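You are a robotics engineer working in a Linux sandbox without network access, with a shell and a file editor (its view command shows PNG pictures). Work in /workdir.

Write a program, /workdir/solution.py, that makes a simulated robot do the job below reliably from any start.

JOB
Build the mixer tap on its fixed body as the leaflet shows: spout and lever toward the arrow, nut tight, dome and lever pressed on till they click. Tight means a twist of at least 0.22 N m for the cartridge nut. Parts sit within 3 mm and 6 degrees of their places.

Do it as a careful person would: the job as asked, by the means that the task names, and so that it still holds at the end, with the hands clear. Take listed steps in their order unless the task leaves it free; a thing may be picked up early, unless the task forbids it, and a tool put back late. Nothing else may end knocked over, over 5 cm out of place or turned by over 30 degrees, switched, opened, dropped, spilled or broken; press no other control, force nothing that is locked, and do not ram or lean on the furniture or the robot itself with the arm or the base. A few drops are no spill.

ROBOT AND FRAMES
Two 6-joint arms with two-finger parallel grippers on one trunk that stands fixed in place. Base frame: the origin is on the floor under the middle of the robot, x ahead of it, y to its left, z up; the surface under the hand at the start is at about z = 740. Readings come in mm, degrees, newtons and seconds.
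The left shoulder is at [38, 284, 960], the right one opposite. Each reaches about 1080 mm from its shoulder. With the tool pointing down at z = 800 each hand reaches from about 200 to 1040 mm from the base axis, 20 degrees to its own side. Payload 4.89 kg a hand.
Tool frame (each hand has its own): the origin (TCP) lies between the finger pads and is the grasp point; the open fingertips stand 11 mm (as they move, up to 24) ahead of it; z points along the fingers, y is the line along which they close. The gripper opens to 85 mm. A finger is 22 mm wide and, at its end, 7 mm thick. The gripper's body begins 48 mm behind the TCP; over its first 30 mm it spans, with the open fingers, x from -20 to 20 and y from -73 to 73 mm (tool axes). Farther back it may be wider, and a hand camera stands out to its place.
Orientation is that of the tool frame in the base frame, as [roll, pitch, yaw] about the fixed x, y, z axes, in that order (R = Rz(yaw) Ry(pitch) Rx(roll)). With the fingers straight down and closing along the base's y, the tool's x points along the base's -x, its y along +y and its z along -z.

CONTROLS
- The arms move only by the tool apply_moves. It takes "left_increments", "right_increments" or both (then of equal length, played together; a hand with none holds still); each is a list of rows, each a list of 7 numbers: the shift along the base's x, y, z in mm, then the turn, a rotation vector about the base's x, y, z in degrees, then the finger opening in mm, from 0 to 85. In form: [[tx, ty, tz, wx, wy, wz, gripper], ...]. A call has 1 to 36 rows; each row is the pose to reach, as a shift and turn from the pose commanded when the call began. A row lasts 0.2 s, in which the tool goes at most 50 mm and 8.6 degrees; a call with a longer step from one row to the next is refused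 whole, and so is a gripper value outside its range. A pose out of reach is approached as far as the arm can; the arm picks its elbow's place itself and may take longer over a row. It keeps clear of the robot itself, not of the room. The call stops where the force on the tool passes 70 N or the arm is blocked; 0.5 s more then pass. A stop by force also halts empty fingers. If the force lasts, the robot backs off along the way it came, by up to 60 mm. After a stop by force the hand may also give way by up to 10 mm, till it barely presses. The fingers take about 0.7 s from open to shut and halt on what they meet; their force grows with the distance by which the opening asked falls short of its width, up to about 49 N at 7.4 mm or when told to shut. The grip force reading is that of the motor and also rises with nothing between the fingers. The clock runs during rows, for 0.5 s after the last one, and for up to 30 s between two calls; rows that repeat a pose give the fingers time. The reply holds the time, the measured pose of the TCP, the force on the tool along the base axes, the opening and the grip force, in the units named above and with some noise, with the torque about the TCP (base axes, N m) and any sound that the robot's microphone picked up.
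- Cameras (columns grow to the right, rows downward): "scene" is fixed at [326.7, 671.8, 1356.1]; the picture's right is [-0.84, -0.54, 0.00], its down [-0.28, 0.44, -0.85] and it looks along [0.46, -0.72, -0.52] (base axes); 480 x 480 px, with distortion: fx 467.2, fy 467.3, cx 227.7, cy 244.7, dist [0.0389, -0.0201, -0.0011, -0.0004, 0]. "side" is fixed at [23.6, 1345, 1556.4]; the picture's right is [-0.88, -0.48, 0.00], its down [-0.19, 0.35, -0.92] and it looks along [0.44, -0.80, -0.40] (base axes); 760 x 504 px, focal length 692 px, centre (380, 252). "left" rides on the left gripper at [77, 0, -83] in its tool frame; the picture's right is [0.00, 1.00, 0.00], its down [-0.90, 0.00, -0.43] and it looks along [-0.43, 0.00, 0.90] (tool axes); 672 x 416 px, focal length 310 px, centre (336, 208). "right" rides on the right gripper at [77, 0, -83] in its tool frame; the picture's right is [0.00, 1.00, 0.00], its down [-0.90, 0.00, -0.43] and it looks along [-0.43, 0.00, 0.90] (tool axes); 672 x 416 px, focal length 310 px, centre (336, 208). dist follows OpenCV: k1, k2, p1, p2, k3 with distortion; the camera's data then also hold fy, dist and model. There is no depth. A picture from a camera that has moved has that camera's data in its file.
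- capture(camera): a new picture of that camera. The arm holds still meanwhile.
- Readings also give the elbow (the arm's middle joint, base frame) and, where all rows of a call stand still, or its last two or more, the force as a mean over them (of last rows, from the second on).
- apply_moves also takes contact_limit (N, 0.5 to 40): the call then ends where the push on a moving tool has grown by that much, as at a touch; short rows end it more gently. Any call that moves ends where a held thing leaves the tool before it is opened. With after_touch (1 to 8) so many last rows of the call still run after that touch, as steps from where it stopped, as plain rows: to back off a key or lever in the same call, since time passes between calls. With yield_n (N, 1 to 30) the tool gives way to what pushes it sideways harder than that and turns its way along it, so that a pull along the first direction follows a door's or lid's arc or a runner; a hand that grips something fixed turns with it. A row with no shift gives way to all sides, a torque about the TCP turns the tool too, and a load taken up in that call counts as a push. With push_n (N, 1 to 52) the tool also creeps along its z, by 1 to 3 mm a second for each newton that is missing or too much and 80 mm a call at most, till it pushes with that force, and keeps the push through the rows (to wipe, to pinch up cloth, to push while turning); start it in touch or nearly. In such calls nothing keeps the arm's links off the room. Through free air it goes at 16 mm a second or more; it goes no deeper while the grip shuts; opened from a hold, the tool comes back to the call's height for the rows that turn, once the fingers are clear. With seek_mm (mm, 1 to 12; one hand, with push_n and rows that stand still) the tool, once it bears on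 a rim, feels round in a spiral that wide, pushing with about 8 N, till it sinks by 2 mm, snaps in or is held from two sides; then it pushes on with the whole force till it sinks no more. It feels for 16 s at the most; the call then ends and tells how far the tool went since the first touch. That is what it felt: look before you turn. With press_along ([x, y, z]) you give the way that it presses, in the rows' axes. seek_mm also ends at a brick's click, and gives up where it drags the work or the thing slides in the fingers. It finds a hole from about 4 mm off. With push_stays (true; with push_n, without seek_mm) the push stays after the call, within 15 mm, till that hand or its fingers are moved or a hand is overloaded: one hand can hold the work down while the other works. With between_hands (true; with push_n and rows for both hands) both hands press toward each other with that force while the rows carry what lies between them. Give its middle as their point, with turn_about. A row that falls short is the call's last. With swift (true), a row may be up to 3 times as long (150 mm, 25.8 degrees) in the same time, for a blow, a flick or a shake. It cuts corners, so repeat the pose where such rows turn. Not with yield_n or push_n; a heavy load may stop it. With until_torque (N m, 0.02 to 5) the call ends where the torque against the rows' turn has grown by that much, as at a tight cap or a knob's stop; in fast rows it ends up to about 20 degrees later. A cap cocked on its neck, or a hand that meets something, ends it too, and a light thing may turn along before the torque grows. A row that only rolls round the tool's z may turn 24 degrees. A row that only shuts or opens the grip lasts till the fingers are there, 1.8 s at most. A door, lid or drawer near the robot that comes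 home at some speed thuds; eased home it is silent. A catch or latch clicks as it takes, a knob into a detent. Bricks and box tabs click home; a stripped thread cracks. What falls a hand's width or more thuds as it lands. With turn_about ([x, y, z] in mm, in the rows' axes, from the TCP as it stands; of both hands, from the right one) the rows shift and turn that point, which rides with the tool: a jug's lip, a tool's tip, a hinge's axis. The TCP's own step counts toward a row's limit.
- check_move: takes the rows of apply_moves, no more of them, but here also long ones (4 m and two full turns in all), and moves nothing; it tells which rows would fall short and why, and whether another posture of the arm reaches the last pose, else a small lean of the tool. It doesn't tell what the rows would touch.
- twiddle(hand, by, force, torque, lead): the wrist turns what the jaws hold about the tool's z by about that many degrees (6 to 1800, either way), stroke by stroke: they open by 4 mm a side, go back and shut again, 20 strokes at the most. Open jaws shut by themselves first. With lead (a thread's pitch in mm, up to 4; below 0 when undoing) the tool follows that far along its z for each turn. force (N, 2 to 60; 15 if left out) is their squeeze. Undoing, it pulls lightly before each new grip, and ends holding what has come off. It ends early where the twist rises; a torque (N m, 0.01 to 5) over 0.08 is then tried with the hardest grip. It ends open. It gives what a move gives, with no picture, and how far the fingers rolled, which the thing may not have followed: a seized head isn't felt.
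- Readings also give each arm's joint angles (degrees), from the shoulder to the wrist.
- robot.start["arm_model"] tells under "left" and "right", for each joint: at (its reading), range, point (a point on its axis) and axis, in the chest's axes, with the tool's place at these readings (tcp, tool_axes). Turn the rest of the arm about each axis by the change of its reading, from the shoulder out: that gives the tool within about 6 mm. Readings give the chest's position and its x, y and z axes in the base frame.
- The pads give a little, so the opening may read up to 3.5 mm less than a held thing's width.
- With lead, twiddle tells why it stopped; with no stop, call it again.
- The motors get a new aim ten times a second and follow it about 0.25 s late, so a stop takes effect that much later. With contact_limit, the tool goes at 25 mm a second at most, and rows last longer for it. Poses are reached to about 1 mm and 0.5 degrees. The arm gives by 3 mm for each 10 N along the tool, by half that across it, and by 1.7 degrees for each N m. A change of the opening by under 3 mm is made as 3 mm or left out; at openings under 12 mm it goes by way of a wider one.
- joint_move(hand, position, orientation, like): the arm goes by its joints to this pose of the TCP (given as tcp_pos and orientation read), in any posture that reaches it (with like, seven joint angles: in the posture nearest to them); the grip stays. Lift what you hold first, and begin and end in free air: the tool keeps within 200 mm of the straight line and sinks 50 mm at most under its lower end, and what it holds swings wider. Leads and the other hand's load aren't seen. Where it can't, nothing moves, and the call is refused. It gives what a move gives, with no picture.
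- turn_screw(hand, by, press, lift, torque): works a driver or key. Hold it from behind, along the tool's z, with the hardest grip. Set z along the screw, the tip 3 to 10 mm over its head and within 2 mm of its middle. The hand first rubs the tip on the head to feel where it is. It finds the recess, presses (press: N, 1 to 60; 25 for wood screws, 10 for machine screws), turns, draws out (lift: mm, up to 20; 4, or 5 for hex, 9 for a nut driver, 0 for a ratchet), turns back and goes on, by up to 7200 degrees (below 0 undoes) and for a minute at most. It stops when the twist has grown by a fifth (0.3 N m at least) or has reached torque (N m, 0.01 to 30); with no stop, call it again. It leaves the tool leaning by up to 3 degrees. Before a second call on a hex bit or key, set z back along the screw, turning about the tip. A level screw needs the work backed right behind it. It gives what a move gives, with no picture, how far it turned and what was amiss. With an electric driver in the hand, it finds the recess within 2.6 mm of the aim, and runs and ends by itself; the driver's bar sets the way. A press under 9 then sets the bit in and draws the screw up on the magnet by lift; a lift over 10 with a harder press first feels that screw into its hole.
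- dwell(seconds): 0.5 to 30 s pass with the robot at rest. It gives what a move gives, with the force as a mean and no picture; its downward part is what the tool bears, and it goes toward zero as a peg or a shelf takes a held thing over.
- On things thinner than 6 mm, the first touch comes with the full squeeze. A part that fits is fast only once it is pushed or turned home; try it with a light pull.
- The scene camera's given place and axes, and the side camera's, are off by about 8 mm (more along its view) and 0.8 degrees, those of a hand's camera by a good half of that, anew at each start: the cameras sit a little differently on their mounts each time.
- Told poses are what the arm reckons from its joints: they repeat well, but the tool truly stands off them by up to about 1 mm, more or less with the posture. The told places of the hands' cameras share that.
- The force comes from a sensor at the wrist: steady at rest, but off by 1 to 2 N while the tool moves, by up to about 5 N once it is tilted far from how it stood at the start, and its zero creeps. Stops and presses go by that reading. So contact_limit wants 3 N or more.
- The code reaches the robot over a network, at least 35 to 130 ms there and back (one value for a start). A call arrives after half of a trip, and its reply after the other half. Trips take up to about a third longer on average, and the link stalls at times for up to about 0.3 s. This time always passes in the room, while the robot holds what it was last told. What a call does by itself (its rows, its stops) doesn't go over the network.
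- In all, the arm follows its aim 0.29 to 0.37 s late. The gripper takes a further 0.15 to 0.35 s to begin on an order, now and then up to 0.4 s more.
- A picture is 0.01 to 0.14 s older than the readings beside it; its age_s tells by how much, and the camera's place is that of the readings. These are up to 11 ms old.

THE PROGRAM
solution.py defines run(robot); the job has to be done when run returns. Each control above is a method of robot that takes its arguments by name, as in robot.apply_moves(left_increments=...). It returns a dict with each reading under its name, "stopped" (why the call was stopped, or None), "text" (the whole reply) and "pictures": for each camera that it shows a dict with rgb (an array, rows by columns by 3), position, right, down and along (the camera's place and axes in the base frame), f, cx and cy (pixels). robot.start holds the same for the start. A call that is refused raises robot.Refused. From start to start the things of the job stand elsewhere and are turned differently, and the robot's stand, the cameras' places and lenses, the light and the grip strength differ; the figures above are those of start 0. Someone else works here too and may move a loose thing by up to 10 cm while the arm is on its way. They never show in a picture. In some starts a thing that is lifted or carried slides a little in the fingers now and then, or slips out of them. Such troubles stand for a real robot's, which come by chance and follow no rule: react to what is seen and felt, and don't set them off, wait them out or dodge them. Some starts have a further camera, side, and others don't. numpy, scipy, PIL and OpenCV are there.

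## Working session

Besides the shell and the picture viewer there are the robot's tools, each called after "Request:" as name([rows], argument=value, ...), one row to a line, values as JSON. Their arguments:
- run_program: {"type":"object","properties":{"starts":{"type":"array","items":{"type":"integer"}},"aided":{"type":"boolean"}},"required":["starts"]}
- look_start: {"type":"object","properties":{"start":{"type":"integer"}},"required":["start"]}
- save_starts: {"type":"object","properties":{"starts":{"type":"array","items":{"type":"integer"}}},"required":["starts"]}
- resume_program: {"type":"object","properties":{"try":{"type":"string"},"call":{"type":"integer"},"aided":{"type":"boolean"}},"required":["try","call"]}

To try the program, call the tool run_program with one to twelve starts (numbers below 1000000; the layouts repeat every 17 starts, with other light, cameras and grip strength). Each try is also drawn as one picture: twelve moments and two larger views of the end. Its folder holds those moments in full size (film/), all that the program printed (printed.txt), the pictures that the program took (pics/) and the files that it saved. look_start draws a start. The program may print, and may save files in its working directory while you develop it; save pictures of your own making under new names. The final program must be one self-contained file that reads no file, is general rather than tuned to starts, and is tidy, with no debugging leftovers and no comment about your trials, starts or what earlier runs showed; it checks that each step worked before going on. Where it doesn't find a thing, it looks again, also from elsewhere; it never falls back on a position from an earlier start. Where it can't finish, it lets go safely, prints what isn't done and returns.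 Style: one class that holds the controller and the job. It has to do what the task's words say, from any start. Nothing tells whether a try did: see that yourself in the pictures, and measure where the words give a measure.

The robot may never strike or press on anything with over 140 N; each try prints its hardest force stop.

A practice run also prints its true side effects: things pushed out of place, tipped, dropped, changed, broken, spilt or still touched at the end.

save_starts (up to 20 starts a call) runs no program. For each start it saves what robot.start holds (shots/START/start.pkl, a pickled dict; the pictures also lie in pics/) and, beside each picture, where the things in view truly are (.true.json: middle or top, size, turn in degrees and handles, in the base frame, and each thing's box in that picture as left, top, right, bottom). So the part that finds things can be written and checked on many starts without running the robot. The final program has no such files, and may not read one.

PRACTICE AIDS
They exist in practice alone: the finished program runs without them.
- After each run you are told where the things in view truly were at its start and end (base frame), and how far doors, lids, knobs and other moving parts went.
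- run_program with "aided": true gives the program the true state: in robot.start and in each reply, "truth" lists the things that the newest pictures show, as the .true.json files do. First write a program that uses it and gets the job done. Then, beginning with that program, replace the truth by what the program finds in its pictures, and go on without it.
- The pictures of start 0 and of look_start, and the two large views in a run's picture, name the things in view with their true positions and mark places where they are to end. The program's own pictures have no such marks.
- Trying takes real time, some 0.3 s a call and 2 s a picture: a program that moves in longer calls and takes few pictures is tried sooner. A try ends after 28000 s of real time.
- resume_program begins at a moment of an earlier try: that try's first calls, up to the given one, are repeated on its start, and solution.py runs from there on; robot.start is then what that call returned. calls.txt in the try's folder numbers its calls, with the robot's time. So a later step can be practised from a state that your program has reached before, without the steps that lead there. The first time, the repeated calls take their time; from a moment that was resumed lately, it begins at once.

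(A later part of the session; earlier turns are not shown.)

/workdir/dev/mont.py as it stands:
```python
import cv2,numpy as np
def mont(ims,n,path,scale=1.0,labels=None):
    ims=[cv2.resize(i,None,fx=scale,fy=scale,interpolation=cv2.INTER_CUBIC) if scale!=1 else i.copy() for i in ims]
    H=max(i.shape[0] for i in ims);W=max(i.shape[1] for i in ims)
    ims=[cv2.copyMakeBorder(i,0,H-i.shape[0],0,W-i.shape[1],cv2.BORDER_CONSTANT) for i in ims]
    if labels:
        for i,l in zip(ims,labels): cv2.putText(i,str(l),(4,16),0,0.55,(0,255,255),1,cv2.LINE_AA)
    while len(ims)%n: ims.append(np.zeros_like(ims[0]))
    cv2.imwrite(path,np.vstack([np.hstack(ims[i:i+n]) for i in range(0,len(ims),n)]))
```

View /tmp/a.png

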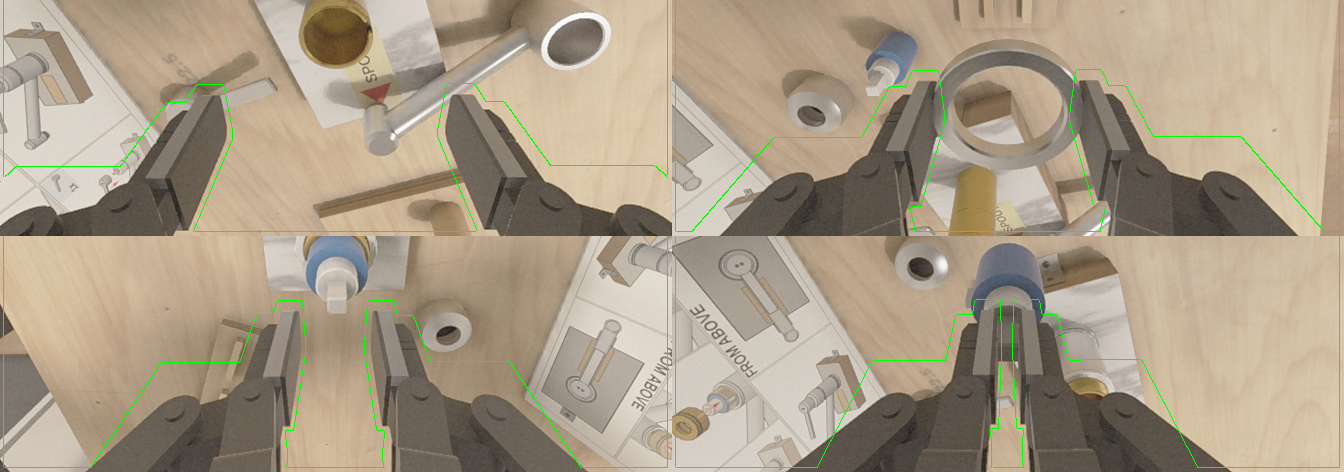

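```bash
cd /workdir; ls; ls dev; cat dev/p1.py
```

```text
dev
pics
runs
shots
solution.py
start0
tools_truth.py
ba.pkl
base.py
body.pkl
cal.py
close.py
core.py
data.py
det.py
mech0.py
mech1.py
mont.py
p1.py
pad.pkl
q.pkl
shapes.py
t_alpha.py
t_body.py
t_cal2.py
t_col.py
t_det.py
t_det2.py
t_dim.py
t_geo.py
t_geo2.py
t_geo3.py
t_leaf.py
t_p1.py
t_pad.py
t_pad2.py
t_peg.py
t_skew.py
tomo.py
tr.py
vis.py
"""Builds the mixer tap on its fixed body.

The hand cameras are calibrated on the grain of the table, and things are found by matching shapes to
their pictures. The left hand mounts the parts in the leaflet's order. What it cannot take from
straight above is first carried to a free place by the hand that reaches it best.
Lengths are in mm, angles in degrees, and a pose is a 4 x 4 matrix.
"""
import functools
import itertools

import cv2
import numpy as np
from scipy.ndimage import distance_transform_edt
from scipy.spatial.transform import Rotation

X, Y, Z = np.eye(3)
DOWN = np.diag([-1., 1., -1.])
PALE, BRASS, BLUE, RED, WOOD = range(5)


# Frames

def turn(vector):
    return Rotation.from_rotvec(np.array(vector, float), degrees=True).as_matrix()


def rotvec(matrix):
    return Rotation.from_matrix(matrix).as_rotvec(degrees=True)


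def size(v):
    return np.linalg.norm(v, axis=-1)


def unit(v):
    return v / (size(v)[..., None] + 1e-12)


def heading(v):
    return np.degrees(np.arctan2(v[1], v[0]))


def wrap(angle):
    return (angle + 180) % 360 - 180


def pose(at=(0, 0, 0), axes=np.eye(3)):
    T = np.eye(4)
    T[:3, :3], T[:3, 3] = axes, at
    return T


def pointing_down(at, yaw=0., lean=0.):
    return pose(at, turn(yaw * Z) @ turn(-lean * Y) @ DOWN)


def place(T, points):
    return np.asarray(points) @ T[:3, :3].T + T[:3, 3]


def local(T, points):
    return (points - T[:3, 3]) @ T[:3, :3]


def nudged(T, step):
    return pose(T[:3, 3] + step[:3], turn(step[3:]) @ T[:3, :3])


def step_to(T, goal):
    return np.r_[goal[:3, 3] - T[:3, 3], rotvec(goal[:3, :3] @ T[:3, :3].T)]


def tilt_of(T):
    return np.degrees(np.arccos(np.clip(T[2, 2], -1, 1)))


# Shapes: lists of turned solids and boxes

def lathe(outer, inner=(), T=np.eye(4), colour=PALE, sides=0):
    """A turned solid from its outer and inner profile, each a rising list of (radius, height)."""
    return dict(T=T, outer=np.array(outer, float), inner=np.reshape(inner, (-1, 2)), colour=colour, sides=sides)


def ring(r, bore, height, bevel, lead):
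    return lathe([(r - bevel, 0), (r, bevel), (r, height - bevel), (r - bevel, height)],
                 [(bore + lead, 0), (bore, lead), (bore, height - lead), (bore + lead, height)])


def box(low, high, T=np.eye(4), colour=PALE):
    return dict(T=T @ pose(np.add(low, high) / 2), half=np.abs(np.subtract(high, low)) / 2, colour=colour)


def moved(shape, T):
    return [dict(solid, T=T @ solid['T']) for solid in shape]


def distance(shape, points):
    """Rough distance from points to a shape; negative inside."""
    best = np.full(points.shape[:-1], 1e3)
    for solid in shape:
        x, y, z = np.moveaxis(local(solid['T'], points), -1, 0)
        if 'half' in solid:
            d = functools.reduce(np.maximum, [np.abs(v) - half for v, half in zip((x, y, z), solid['half'])])
        else:
            r, outer, inner = np.hypot(x, y), solid['outer'], solid['inner']
            if solid['sides']:
                half = np.pi / solid['sides']
                r = r * np.cos(np.arctan2(y, x) % (2 * half) - half) / np.cos(half)
            d = np.maximum(np.maximum(outer[0, 1] - z, z - outer[-1, 1]), r - np.interp(z, outer[:, 1], outer[:, 0]))
            if len(inner):
                d = np.maximum(d, np.interp(z, inner[:, 1], inner[:, 0], left=-99, right=-99) - r)
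        best = np.minimum(best, d)
    return best


def circle(r, z, n):
    a = np.arange(n) * 2 * np.pi / n
    return np.stack([r * np.cos(a), r * np.sin(a), np.full(n, float(z))], 1)


def line(a, b, gap):
    a, b = np.array(a, float), np.array(b, float)
    n = max(1, int(size(b - a) / gap))
    return a + (np.arange(n)[:, None] + .5) / n * (b - a), np.tile(unit(b - a), (n, 1))


def outline(shape, gap, eye=1e4 * Z + X):
    """Points and directions along the edges of a shape and along its silhouettes as seen from eye."""
    found = []
    for solid in shape:
        curves = []
        if 'half' in solid:
            for k, u, v in itertools.product(range(3), (-1, 1), (-1, 1)):
                curves.append(line(*[np.roll([end, u, v], k) * solid['half'] for end in (-1, 1)], gap))
        else:
            for r, z in np.vstack([solid['outer'], solid['inner']]):
                points = circle(r, z, solid['sides'] or int(6.3 * r / gap) + 1)
                if solid['sides']:
                    curves += [line(a, b, gap) for a, b in zip(points, np.roll(points, 1, 0))]
                else:
                    curves.append((points, unit(np.cross(Z, points))))
            e = local(solid['T'], eye)
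            for (r0, z0), (r1, z1) in zip(solid['outer'], solid['outer'][1:]):
                cosine = (r0 + (r1 - r0) * (e[2] - z0) / (z1 - z0 + 1e-9)) / (size(e[:2]) + 1e-9)
                if z1 - z0 > gap and abs(cosine) < 1 and not solid['sides']:
                    for a in np.arctan2(e[1], e[0]) + np.array([-1, 1]) * np.arccos(cosine):
                        out = np.cos(a) * X + np.sin(a) * Y
                        curves.append(line(r0 * out + z0 * Z, r1 * out + z1 * Z, gap))
        points, along = map(np.vstack, zip(*curves))
        found.append((place(solid['T'], points), along @ solid['T'][:3, :3].T))
    return tuple(map(np.vstack, zip(*found)))


def ray_clear(points, eye, shape, steps=np.cumsum(np.linspace(.4, 4, 56))):
    """Whether the line of sight through each point misses the shape at these steps toward the eye."""
    rays = points[:, None] + unit(eye - points)[:, None] * np.array(steps)[:, None]
    return distance(shape, rays).min(1) > -.08


# The robot

SIDE = {'left': 1, 'right': -1}
CAMERA = pose((77, 0, -83), np.array([[0, 1, 0], [-.9023, 0, -.4311], [-.4311, 0, .9023]]).T)
HAND_BODY = [box((-20, -35, -80), (20, 35, -48)), lathe([(42, -260), (42, -140), (38, -78)]),
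             box((-58, -25, -118), (-30, 25, -78)), box((35, -20, -122), (106, 20, -68))]
STRETCH, ROLL = 800., 165.


def tip(opening):
    """How far the fingertips stand ahead of the TCP."""
    return np.sqrt(57.5 ** 2 - (opening / 2 - 5.7) ** 2) - 33.2


def fingers(opening):
    y, z = opening / 2, tip(opening)
    return [box((-x, side * (y + y0), z - back), (x, side * (y + y1), z - front))
            for x, y0, y1, front, back in ((11, 0, 7, 0, 37.5), (11, 7, 13, 10, 42), (19, 2, 31, 42, 90))
            for side in (1, -1)]


# The job

TABLE, RAILS, BLOCK_TOP, PEG_BOARD = 740., 761., 778., 758.
BODY = [lathe([(21, 0), (21, 79), (20.2, 80)], [(18.2, 45), (18.2, 80)], colour=BRASS)]
BLOCK = [box((-70, -65, -38), (130, 65, 0))]
BRACKETS = [box((-102, -16, -38), (162, 16, -33))]
PEG = [lathe([(20, 18), (20, 69), (19, 70)], colour=WOOD), box((-45, -45, 0), (155, 45, 18), colour=WOOD)]
LEAFLET = [box((0, -215, -60), (300, 215, 0), pose(axes=turn(-63 * Y)))]
REST = [box((-125, -43, -21), (125, 43, -11))] + [
    box((x - 30, y - 3.5, -11), (x + 30, y + 3.5, 0)) for x in (-85, 0, 85) for y in (-14, 14)]

# width: where it is gripped; tips: heights of the fingertips over its foot, the best first;
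# every: the yaws of a grip, as (first, step); period: the turn after which it looks the same;
# entry, seat, top: heights over the foot of the body at which its foot engages, at which it ends,
# and to which the tap then reaches; aim: its yaw from the arrow, if that matters.
SLIP_RING = dict(shape=[ring(26.5, 21.4, 4, .3, .6)], width=53, tips=(-3.5, .2), every=(0, 10), period=0,
                 entry=80, top=80, aim=None)
PARTS = {
    'base ring': dict(SLIP_RING, shape=[ring(28.5, 21.4, 8, .6, .8)], width=57, tips=(-3, .8), seat=0),
    'lower slip ring': dict(SLIP_RING, seat=8),
    'spout': dict(
        shape=[ring(26.5, 21.5, 50, .7, .9), lathe([(11, 0), (11, 151)], T=pose((26, 0, 20), turn(67 * Y))),
               lathe([(13.5, 57), (13.5, 90), (11, 92)], T=pose((172, 0, 0)))],
        width=53, tips=(18, 26, 34), every=(0, 10), period=360, entry=80, seat=12, top=106, aim=0),
    'upper slip ring': dict(SLIP_RING, seat=62, top=106),
    'cartridge': dict(
        shape=[lathe([(17, 0), (17.5, .5), (17.5, 38)], colour=BLUE), lathe([(11, 38), (11, 51), (10, 52)]),
               box((-4.5, -4.5, 52), (4.5, 4.5, 70)), box((17, -2.6, 25.5), (20.2, 2.6, 36))],
        width=9, tips=(53.5,), every=(0, 90), period=360, entry=80, seat=44, top=114, aim=90),
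    'nut': dict(
        shape=[lathe([(24, 0), (24.4, .4), (24.4, 15.6), (24, 16)], [(21, 0), (21, 12.5), (11.8, 12.5), (11.8, 16)],
                     colour=BRASS, sides=12)],
        width=47.5, tips=(2.5,), every=(15, 30), period=30, entry=84, seat=70, top=114, aim=None),
    'dome': dict(
        shape=[lathe([(28, 0), (28, 18), (26, 23.5), (13.5, 28)], [(25, 0), (25, 21), (13.5, 21), (13.5, 28)])],
        width=56, tips=(3,), every=(0, 10), period=0, entry=86, seat=67, top=114, aim=None),
    'lever': dict(
        shape=[lathe([(21.8, 0), (21.8, 19), (19, 24.5)]), box((0, -8, -7), (92, 8, 0), pose((19, 0, 25), turn(-9 * Y)))]
        + [lathe([(2.7, 24.5), (2.7, 24.6)], T=pose(y * Y), colour=c) for y, c in ((4, RED), (-4, BLUE))],
        width=43.6, tips=(3,), every=(0, 10), period=360, entry=114, seat=96.5, top=137, aim=0),
}

# Where the hands wait, and from where they look over the table: (x, y, z, yaw, lean).
PARKED = {'left': (480, 480, 1030), 'right': (480, -450, 1030)}
SURVEY = {
    'right': [(560, -160, 1000, 0, 0), (700, -20, 1000, -90, 0), (790, -160, 980, 0, 10), (720, -300, 1000, 90, 0),
              (640, -200, 920, 20, -20), (600, -200, 920, -20, 20)],
    'left': [(560, 460, 1000, 0, 0), (560, 140, 1000, 0, 0), (720, 120, 1000, 90, 0), (790, 140, 980, 0, 10),
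             (810, 460, 980, 0, 10), (700, 680, 1000, -20, 0), (720, 560, 1000, -90, 0), (680, 300, 930, -20, -20),
             (620, 300, 930, 20, 20), (740, 300, 950, 140, 0), (740, 300, 950, -140, 0)],
}
TRAVEL_HEIGHT = 985.


# Pictures. A view holds a picture, its camera's pose T and a mask of what the fingers leave free.

def project(view, points):
    q = local(view['T'], points)
    return view['f'] * q[..., :2] / np.maximum(q[..., 2:], 1.) + view['centre']


def on_plane(view, uv, z):
    rays = np.concatenate([(uv - view['centre']) / view['f'], np.ones_like(uv[..., :1])], -1) @ view['T'][:3, :3].T
    return view['T'][:3, 3] + rays * (z - view['T'][2, 3]) / rays[..., 2:]


def sample(image, uv, how=cv2.INTER_LINEAR):
    uv = uv.astype(np.float32)
    return cv2.remap(image, uv[..., 0], uv[..., 1], how)


def ramp(v, a, b):
    return np.clip((v - a) / (b - a), 0, 1)


def hues(rgb):
    r, g, b = np.moveaxis(np.log(cv2.GaussianBlur(rgb.astype(np.float32), (0, 0), .7) + 4), -1, 0)
    return np.stack([r - b, g - (r + b) / 2], -1)


def colour_maps(hue):
    """How pale, brass, blue and red each pixel is, from its hue against that of the table."""
    warm, green = hue[..., 0], hue[..., 1]
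    return np.stack([ramp(warm, -.14, -.27) * ramp(warm, -.85, -.65), ramp(warm, .2, .45) * ramp(green, .08, .16),
                     ramp(warm, -.6, -.85), ramp(green, -.2, -.35)], -1).astype(np.float32)


def free_pixels(view, margin):
    free = np.full(view['image'].shape[:2], 255, np.uint8)
    for solid in view['fingers']:
        corners = project(view, place(solid['T'], np.array(list(itertools.product((-1, 1), repeat=3))) * solid['half']))
        cv2.fillConvexPoly(free, cv2.convexHull(np.clip(corners, -4e3, 4e3).astype(np.int32)), 0)
    return cv2.erode(free, np.ones((2 * margin + 1,) * 2), borderValue=0)


def visible(view, points, shape):
    """Which points the view shows, with the fingers and this shape in the way."""
    uv = project(view, points)
    seen = (uv > 4).all(1) & (uv < np.array(view['free'].shape[::-1]) - 5).all(1)
    seen &= (sample(view['free'], uv[None])[0] > 250) | (local(view['tool'], points)[:, 2] < 30)
    seen[seen] = ray_clear(points[seen], view['T'][:3, 3], shape + view['fingers'])
    return seen


def nearest_edges(image, uv, normal, reach):
    """The offset in pixels along each normal to the most marked edge nearby, and its strength up to 1."""
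    s = np.arange(-reach - 1.5, reach + 1.51, .5)
    spots, along = uv[:, None] + normal[:, None] * s[:, None], normal[:, None, ::-1] * (-1, 1)
    profile = sum(sample(image, spots + k * along, cv2.INTER_CUBIC) for k in (-1.2, 0, 1.2)) / 3
    slope = size(profile[:, 4:] + profile[:, 3:-1] - profile[:, 1:-3] - profile[:, :-4]) / 3
    s, a, b, c = s[3:-3], slope[:, :-2], slope[:, 1:-1], slope[:, 2:]
    merit = ((b >= a) & (b > c)) * np.sqrt(b) * np.exp(-(s / reach) ** 2)
    best = np.arange(len(uv)), merit.argmax(1)
    offset = s[best[1]] + .25 * (a - c)[best] / np.minimum((a - 2 * b + c)[best], -1e-6)
    return offset * (merit[best] > 0), np.minimum(b[best] / .06, 1) * (merit[best] > 0)


def edge_rows(view, shape, T, reach, others):
    """For each visible edge point: how a step of the pose moves it, its offset, strength and weight."""
    eye, shape = view['T'][:3, 3], moved(shape, T)
    points, along = outline(shape, np.clip(size(eye - T[:3, 3]) / 70, 2, 4), eye)
    seen = visible(view, points, shape + others)
    if not seen.any():
        return np.zeros((0, 9))
    points, along = points[seen], along[seen]
    uv = project(view, points)
    normal = unit(project(view, points + .1 * along) - uv)[:, ::-1] * (1, -1)
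    pull = np.stack([((project(view, points + .1 * e) - uv) * normal).sum(1) / .1 for e in np.eye(3)], 1)
    weight = np.where(ray_clear(points, eye, shape, (-.4, -1)), 1, .35)
    return np.column_stack([pull, np.radians(np.cross(points - T[:3, 3], pull)),
                            *nearest_edges(view['image'], uv, normal, reach), weight])


def fit(views, shape, T, slack, reaches=(6, 4, 2.5, 1.5, 1.5), others=()):
    """Moves a shape till its edges lie on those in the views. Gives the pose and the share that agree."""
    start, stiff = T, 1 / np.array(slack, float)
    for reach in reaches:
        rows = np.vstack([np.zeros((0, 9))] + [edge_rows(view, shape, T, reach, list(others)) for view in views])
        if len(rows) < 20:
            return start, 0.
        J, (offset, strength, weight) = rows[:, :6], rows[:, 6:].T
        step = np.zeros(6)
        for scale in np.maximum(reach / np.arange(1, 5), .4):
            w = weight * strength / (1 + ((offset - J @ step) / scale) ** 2)
            step = np.linalg.lstsq(np.vstack([J * w[:, None], np.diag(stiff)]),
                                   np.r_[offset * w, stiff * step_to(T, start)], rcond=None)[0]
        T = nudged(T, step)
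    return T, np.average(strength * np.exp(-((offset - J @ step) / .9) ** 2), weights=weight)


def best_views(views, shape, T, count=5):
    points = outline(moved(shape, T), 10)[0]
    worth = [visible(view, points, []).mean() ** 3 / size(view['T'][:3, 3] - T[:3, 3]) for view in views]
    return [views[k] for k in np.argsort(worth)[::-1][:count] if worth[k] > 0]


# Searching. The views are laid over each other on level slices, on which patterns are then moved about.

CELL, LEVEL = 2., 4.
CORNER, GRID = np.array([340., -500.]), (400, 680)


def level_slice(views, z):
    """Per cell at height z: the four colours, and the doubled direction of an edge as cosine and sine."""
    total, seen = np.zeros((*GRID, 6), np.float32), np.full(GRID, .2, np.float32)
    i, j = (v.astype(np.float32) for v in np.ogrid[:GRID[0], :GRID[1]])
    for view in views:
        R, eye = view['T'][:3, :3], view['T'][:3, 3]
        K = np.array([[view['f'], 0, view['centre'][0]], [0, view['f'], view['centre'][1]], [0, 0, 1]])
        H = (K @ R.T @ np.c_[CELL * Y, CELL * X, np.r_[CORNER, z] - eye]).astype(np.float32)
        flat = functools.partial(cv2.warpPerspective, M=H, dsize=GRID[::-1], flags=cv2.WARP_INVERSE_MAP | 1)
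        depth = H[2, 0] * j + H[2, 1] * i + H[2, 2]
        weight = (flat(view['free']) > 254) * (depth > 0) * (300 / np.maximum(depth, 300)) ** 3
        weight = cv2.erode(weight, np.ones((3, 3)))
        image = flat(cv2.GaussianBlur(view['image'], (0, 0), .3 * CELL * view['f'] / max(eye[2] - z, 60)))
        gx, gy = cv2.Sobel(image, -1, 0, 1, scale=.25), cv2.Sobel(image, -1, 1, 0, scale=.25)
        xx, yy, xy = (cv2.transform(v, np.ones((1, 3))) for v in (gx * gx, gy * gy, gx * gy))
        power = xx + yy + .05 ** 2
        total += cv2.merge([flat(view['colours']), (xx - yy) / power, 2 * xy / power]) * weight[..., None]
        seen += weight
    return cv2.GaussianBlur(total / seen[..., None], (0, 0), .6)


def thinned(rows, n):
    return rows[np.random.default_rng(0).permutation(len(rows))[:n]]


def pattern(shape):
    """A shape as seen from above: colour marks (x, y, z, colour, weight) and edges (x, y, z, direction)."""
    points, along = outline(shape, 3)
    spans = [np.arange(a - pad, b + pad, 2.) for a, b, pad in zip(points.min(0), points.max(0), (12, 12, 1))]
    cells = np.stack(np.meshgrid(*spans, indexing='ij'), -1)
    top, colour = np.full(cells.shape[:2], -np.inf), np.full(cells.shape[:2], WOOD)
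    for solid in shape:
        z = np.where(distance([solid], cells) < .1, cells[..., 2], -np.inf).max(2)
        colour[z > top], top = solid['colour'], np.maximum(top, z)
    away, nearest = distance_transform_edt(np.isinf(top), return_indices=True)
    spots = np.dstack([cells[:, :, 0, :2], top[tuple(nearest)], colour[tuple(nearest)]])
    marks = [np.zeros((0, 5))]
    for zone, weight in ((away == 0, 1), ((away > 1.9) & (away < 5), -.7)):
        rows = thinned(spots[zone & (spots[..., 3] != WOOD)], 56)
        marks.append(np.c_[rows, np.full(len(rows), weight / max(len(rows), 1))])
    upper = (distance(shape, points + 3 * Z) > 1) & ray_clear(points, 1e4 * Z, shape) & (np.abs(along[:, 2]) < .7)
    return np.vstack(marks), thinned(np.c_[points, np.arctan2(along[:, 1], along[:, 0])][upper], 72)


def scan(slices, marks, edges, yaws, cells):
    """The best score of a pattern at each cell, and the yaw that gives it."""
    points = np.vstack([marks[:, :3], edges[:, :3], edges[:, :3]])
    channel = np.r_[marks[:, 3], np.full(len(edges), 4), np.full(len(edges), 5)].astype(int)
    maps = [slices(z).ravel() for z in np.round(points[:, 2] / LEVEL) * LEVEL]
    index = cells @ (GRID[1] * 6, 6)
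    best, best_yaw = np.full(len(cells), -9.), np.zeros(len(cells))
    for yaw in yaws:
        a = 2 * (edges[:, 3] + np.radians(yaw))
        weights = np.r_[marks[:, 4], -np.cos(a) / len(a), -np.sin(a) / len(a)].astype(np.float32)
        offsets = np.round(points @ turn(yaw * Z).T / CELL).astype(int) @ (GRID[1] * 6, 6, 0) + channel
        score = sum(w * m.take(index + o, mode='clip') for m, o, w in zip(maps, offsets, weights))
        best_yaw[score > best], best = yaw, np.maximum(best, score)
    return best, best_yaw


def search(slices, shape, yaws, cells, count):
    """The likeliest places of a shape, as (score, shift and turn about the vertical)."""
    if len(yaws) > 8:
        rough = scan(slices, *pattern(shape[:1]), yaws[::len(yaws) // 6], cells)[0]
        cells = cells[np.argsort(-rough)[:1500]]
    score, yaw = scan(slices, *pattern(shape), yaws, cells)
    found = []
    for _ in range(count):
        k = score.argmax()
        found.append((score[k], pose((*CORNER + cells[k] * CELL, 0), turn(yaw[k] * Z))))
        score[size(cells - cells[k]) < 20 / CELL] = -9
    return found


def colour_share(views, shape, others):
    """The share of a shape's upper faces that have their colour in the views."""
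    marks = pattern(shape)[0]
    marks, shares = marks[marks[:, 4] > 0], [np.zeros(1)]
    for view in views:
        seen = visible(view, marks[:, :3] + 2 * Z, shape + list(others))
        colours = sample(view['colours'], project(view, marks[None, :, :3]))[0]
        shares.append(colours[np.arange(len(marks)), marks[:, 3].astype(int)][seen])
    return np.concatenate(shares).mean()


# Calibration. Seen from several poses, the grain of the table has to fall on itself.

def grain_matches(views, middle, reach, patch=20):
    """Patches of the table that two views share: (view a, view b, pixel in a, pixel in b, weights)."""
    xs = np.arange(-230., 230.)
    ground = np.stack(np.broadcast_arrays(middle[0] + xs[:, None], middle[1] + xs, TABLE), -1)
    flats, usable, found, edge = [], [], [], patch + reach
    for view in views:
        uv = project(view, ground)
        flat = np.log(sample(view['image'].mean(2), uv) + .05)
        flats.append(cv2.GaussianBlur(flat, (0, 0), 1) - cv2.GaussianBlur(flat, (0, 0), 4))
        usable.append(cv2.erode(sample(view['free'], uv), np.ones((2 * patch + 9,) * 2), borderValue=0) > 254)
    spots = list(itertools.product(range(edge, len(xs) - edge, 20), repeat=2))
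    for (a, b), (i, j) in itertools.product(itertools.combinations(range(len(views)), 2), spots):
        if not (usable[a][i, j] and usable[b][i, j]):
            continue
        s = cv2.matchTemplate(flats[b][i - edge:i + edge + 1, j - edge:j + edge + 1],
                              flats[a][i - patch:i + patch + 1, j - patch:j + patch + 1], cv2.TM_CCOEFF_NORMED)
        _, peak, _, (v, u) = cv2.minMaxLoc(s)
        if peak < .6 or not (0 < u < 2 * reach and 0 < v < 2 * reach):
            continue
        w = s[u - 1:u + 2, v - 1:v + 2]
        mixed = (w[2, 2] + w[0, 0] - w[0, 2] - w[2, 0]) / 4
        bend = -np.array([[w[2, 1] + w[0, 1] - 2 * peak, mixed], [mixed, w[1, 2] + w[1, 0] - 2 * peak]])
        if np.linalg.eigvalsh(bend)[0] > .004:
            shift = np.array([u, v]) - reach + np.linalg.solve(bend, [w[2, 1] - w[0, 1], w[1, 2] - w[1, 0]]) / 2
            found.append((a, b, project(views[a], ground[i, j]), project(views[b], ground[i, j] + (*shift, 0)),
                          np.linalg.cholesky(bend / np.trace(bend)).T))
    return found


def calibrate(views, mount):
    """The camera's pose on the hand, and the median mismatch in mm that is left."""
    def mounted(M):
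        return [dict(view, T=view['tool'] @ M) for view in views]

    def mismatch(M):
        gaps = np.zeros((len(a), 3))
        for k, view in enumerate(mounted(M)):
            gaps[a == k] += on_plane(view, uv_a[a == k], TABLE)
            gaps[b == k] -= on_plane(view, uv_b[b == k], TABLE)
        return np.einsum('nij,nj->ni', weights, gaps[:, :2])

    middle = np.mean([on_plane(view, view['centre'] - (0, 60), TABLE) for view in views], 0)
    stiff = np.repeat([.05, .5], 3)
    for reach, scale in ((16, 1.), (4, .3)):
        matches = grain_matches(mounted(mount), middle, reach)
        if len(matches) < 40:
            return mount, np.inf
        a, b, uv_a, uv_b, weights = map(np.array, zip(*matches))
        for spread in scale * np.array([8, 4, 2, 1, 1, 1, 1]):
            gaps = mismatch(mount)
            w = np.repeat((1 + (size(gaps) / spread) ** 2) ** -.75, 2)
            J = np.stack([(mismatch(nudged(mount, e * 1e-3)) - gaps).ravel() / 1e-3 for e in np.eye(6)], 1)
            mount = nudged(mount, np.linalg.lstsq(np.vstack([J * w[:, None], np.diag(stiff)]),
                                                  np.r_[-gaps.ravel() * w, stiff * step_to(mount, CAMERA)], rcond=None)[0])
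    return mount, np.median(size(mismatch(mount)))
```

```bash
cd /workdir; cat dev/t_p1.py; cat dev/data.py; cat dev/base.py; cat dev/tr.py
```

```text
from p1 import *
import pickle,glob,time,data
from mont import mont
def mkv(p,M,margin=4):
    tool=data.toolpose(p)
    v=dict(T=tool@M,tool=tool,f=p['f'],centre=np.array([p['cx'],p['cy']])-.5,rgb=p['rgb'],image=np.sqrt(p['rgb'].astype(np.float32)/255+.02),fingers=moved(fingers(p['w']),tool))
    v['free']=free_pixels(v,margin); return v
if __name__=='__main__':
    ims=[]
    for r,k in (('009','body0'),('009','base_up'),('010','cart_done'),('010','cart_up')):
        v=mkv(pickle.load(open(f'../runs/{r}_start35/views.pkl','rb'))[k],data.mount(1,'L'))
        im=(255*v['image'][:,:,::-1]/1.02).astype(np.uint8).copy(); im[cv2.Canny(v['free'],50,100)>0]=(0,255,0); ims.append(im[180:])
    mont(ims,2,'/tmp/a.png')
    for s in range(17):
        P=pickle.load(open(glob.glob(f'/workdir/runs/00[78]_start{34+s}/views.pkl')[0],'rb')); o=[]
        for h in 'LR':
            t0=time.time(); M,e=calibrate([mkv(p,CAMERA,24) for k,p in P.items() if k[0]==h],CAMERA)
            o.append(f'{step_to(data.mount(s,h),M)} {e:.2f} {time.time()-t0:.1f}s')
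        print(s,*o)
from vis import *
import pickle, glob
np.set_printoptions(suppress=True, linewidth=200, precision=2)
from cal import fmask
from core import draw
from mont import mont
_q,_X=pickle.load(open('/workdir/dev/pad.pkl','rb'))
def mount(s,h):
    x=_X[(34+s%17-34)*2+'LR'.index(h)]
    return pose(CAMERA_AT+x[:3],turn(x[3:])@CAMERA_AXES)
def toolpose(p):
    R=np.array([p['right'],p['down'],p['along']]).T; U,_,V=np.linalg.svd(R); R=U@V
    return pose(p['position'],R)@np.linalg.inv(pose(CAMERA_AT,CAMERA_AXES))
def mk(p,M):
    free=fmask(); free[:4]=0; free[:,:4]=0; free[:,-4:]=0
    return dict(T=toolpose(p)@M,f=p['f'],centre=np.array([p['cx'],p['cy']])-.5,rgb=p['rgb'],image=np.sqrt(p['rgb'].astype(np.float32)/255+.02),free=free,tool=toolpose(p))
def survey(s):
    v=pickle.load(open(glob.glob(f'/workdir/runs/00[78]_start{34+s%17}/views.pkl')[0],'rb'))
    truth={}
    for p in v.values():
        for t in p['truth']: truth[t['name'],tuple(t['centre'])]=t
    return {k:mk(p,mount(s,k[0])) for k,p in v.items()},list(truth.values())
def show(dbg,path='/tmp/a.png',scale=4,n=4,pad=12,last=None):
    ims=[]
    for view,uv,normal,o,c,tr in dbg[-(last or 0):]:
        lo=np.maximum(uv.min(0)-pad,0).astype(int); hi=(uv.max(0)+pad).astype(int)
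        im=cv2.resize((255*(view['rgb'][lo[1]:hi[1],lo[0]:hi[0],::-1]/255.)**.8).astype(np.uint8),None,fx=scale,fy=scale,interpolation=cv2.INTER_CUBIC)
        for p,oo,cc,t in zip(uv,o,c,tr):
            q=((p-lo+.5)*scale-.5)*4
            cv2.circle(im,(int(q[0]),int(q[1])),4,((0,255,0) if t==1 else (255,255,0)) if abs(oo)<.7 and cc>.03 else ((0,0,255) if t==1 else (255,0,255)),-1,cv2.LINE_AA,2)
        ims.append(im)
    if path: mont(ims,n,path)
    return ims
import numpy as np, cv2, pickle
from scipy.spatial.transform import Rotation as Rot

def rpy(o): return Rot.from_euler('xyz', o, degrees=True).as_matrix()
def rz(a): return Rot.from_euler('z', a, degrees=True).as_matrix()
def ry(a): return Rot.from_euler('y', a, degrees=True).as_matrix()
def rx(a): return Rot.from_euler('x', a, degrees=True).as_matrix()
DOWN = np.diag([-1., 1., -1.])
CAM = np.array([77., 0, -83.])
ALONG = np.array([-0.4311, 0, 0.9023])

class B:
    def __init__(s, robot):
        s.r = robot; s.last = robot.start; s.grip = {'left': 85., 'right': 85.}; s.n = 0
    def pose(s, h):
        return np.array(s.last[h + '_tcp_pos'], float), rpy(s.last[h + '_orientation'])
    def go(s, h, p, R=None, grip=None, step=45., turn=8., hold=1, **kw):
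        p0, R0 = s.pose(h)
        if R is None: R = R0
        if grip is not None: s.grip[h] = grip
        d = np.array(p, float) - p0
        w = Rot.from_matrix(R @ R0.T).as_rotvec(degrees=True)
        n = max(1, int(np.ceil(max(np.linalg.norm(d) / step, np.linalg.norm(w) / turn))))
        n = min(n, 36 - hold)
        rows = [[*(d * k / n), *(w * k / n), s.grip[h]] for k in range(1, n + 1)]
        rows += [rows[-1]] * hold
        s.last = s.r.apply_moves(**{h + '_increments': [[float(v) for v in r] for r in rows]}, **kw)
        return s.last
    def cam_go(s, h, campos, R):
        return s.go(h, np.array(campos) - R @ CAM, R)
    def snap(s, c):
        rep = s.r.capture(camera=c)
        return rep
from data import *
NM={'base ring':'base ring','slip ring':'slip ring','swivel spout':'spout','tap cartridge':'cartridge','cartridge nut':'nut','dome cover':'dome','tap lever':'lever'}
def tpose(t):
    n=NM[t['name']]; c=np.array(t['centre']); yaw=t['yaw']
    if n=='spout':
        R=turn(Z*(yaw+180))@turn(Y*t['tilt']); return pose(c-R@[79.5,0,47],R)
    if n=='lever': R=turn(Z*(yaw+180)); return pose(c-R@[44,0,19.3],R)
    if n=='cartridge': R=turn(Z*(yaw-90)); return pose(c-R@[1.4,0,35],R)
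    return pose(c-[0,0,t['size'][2]/2],turn(Z*yaw))
def truths(tr): return [(NM[t['name']],tpose(t)) for t in tr if t['name'] in NM]
```

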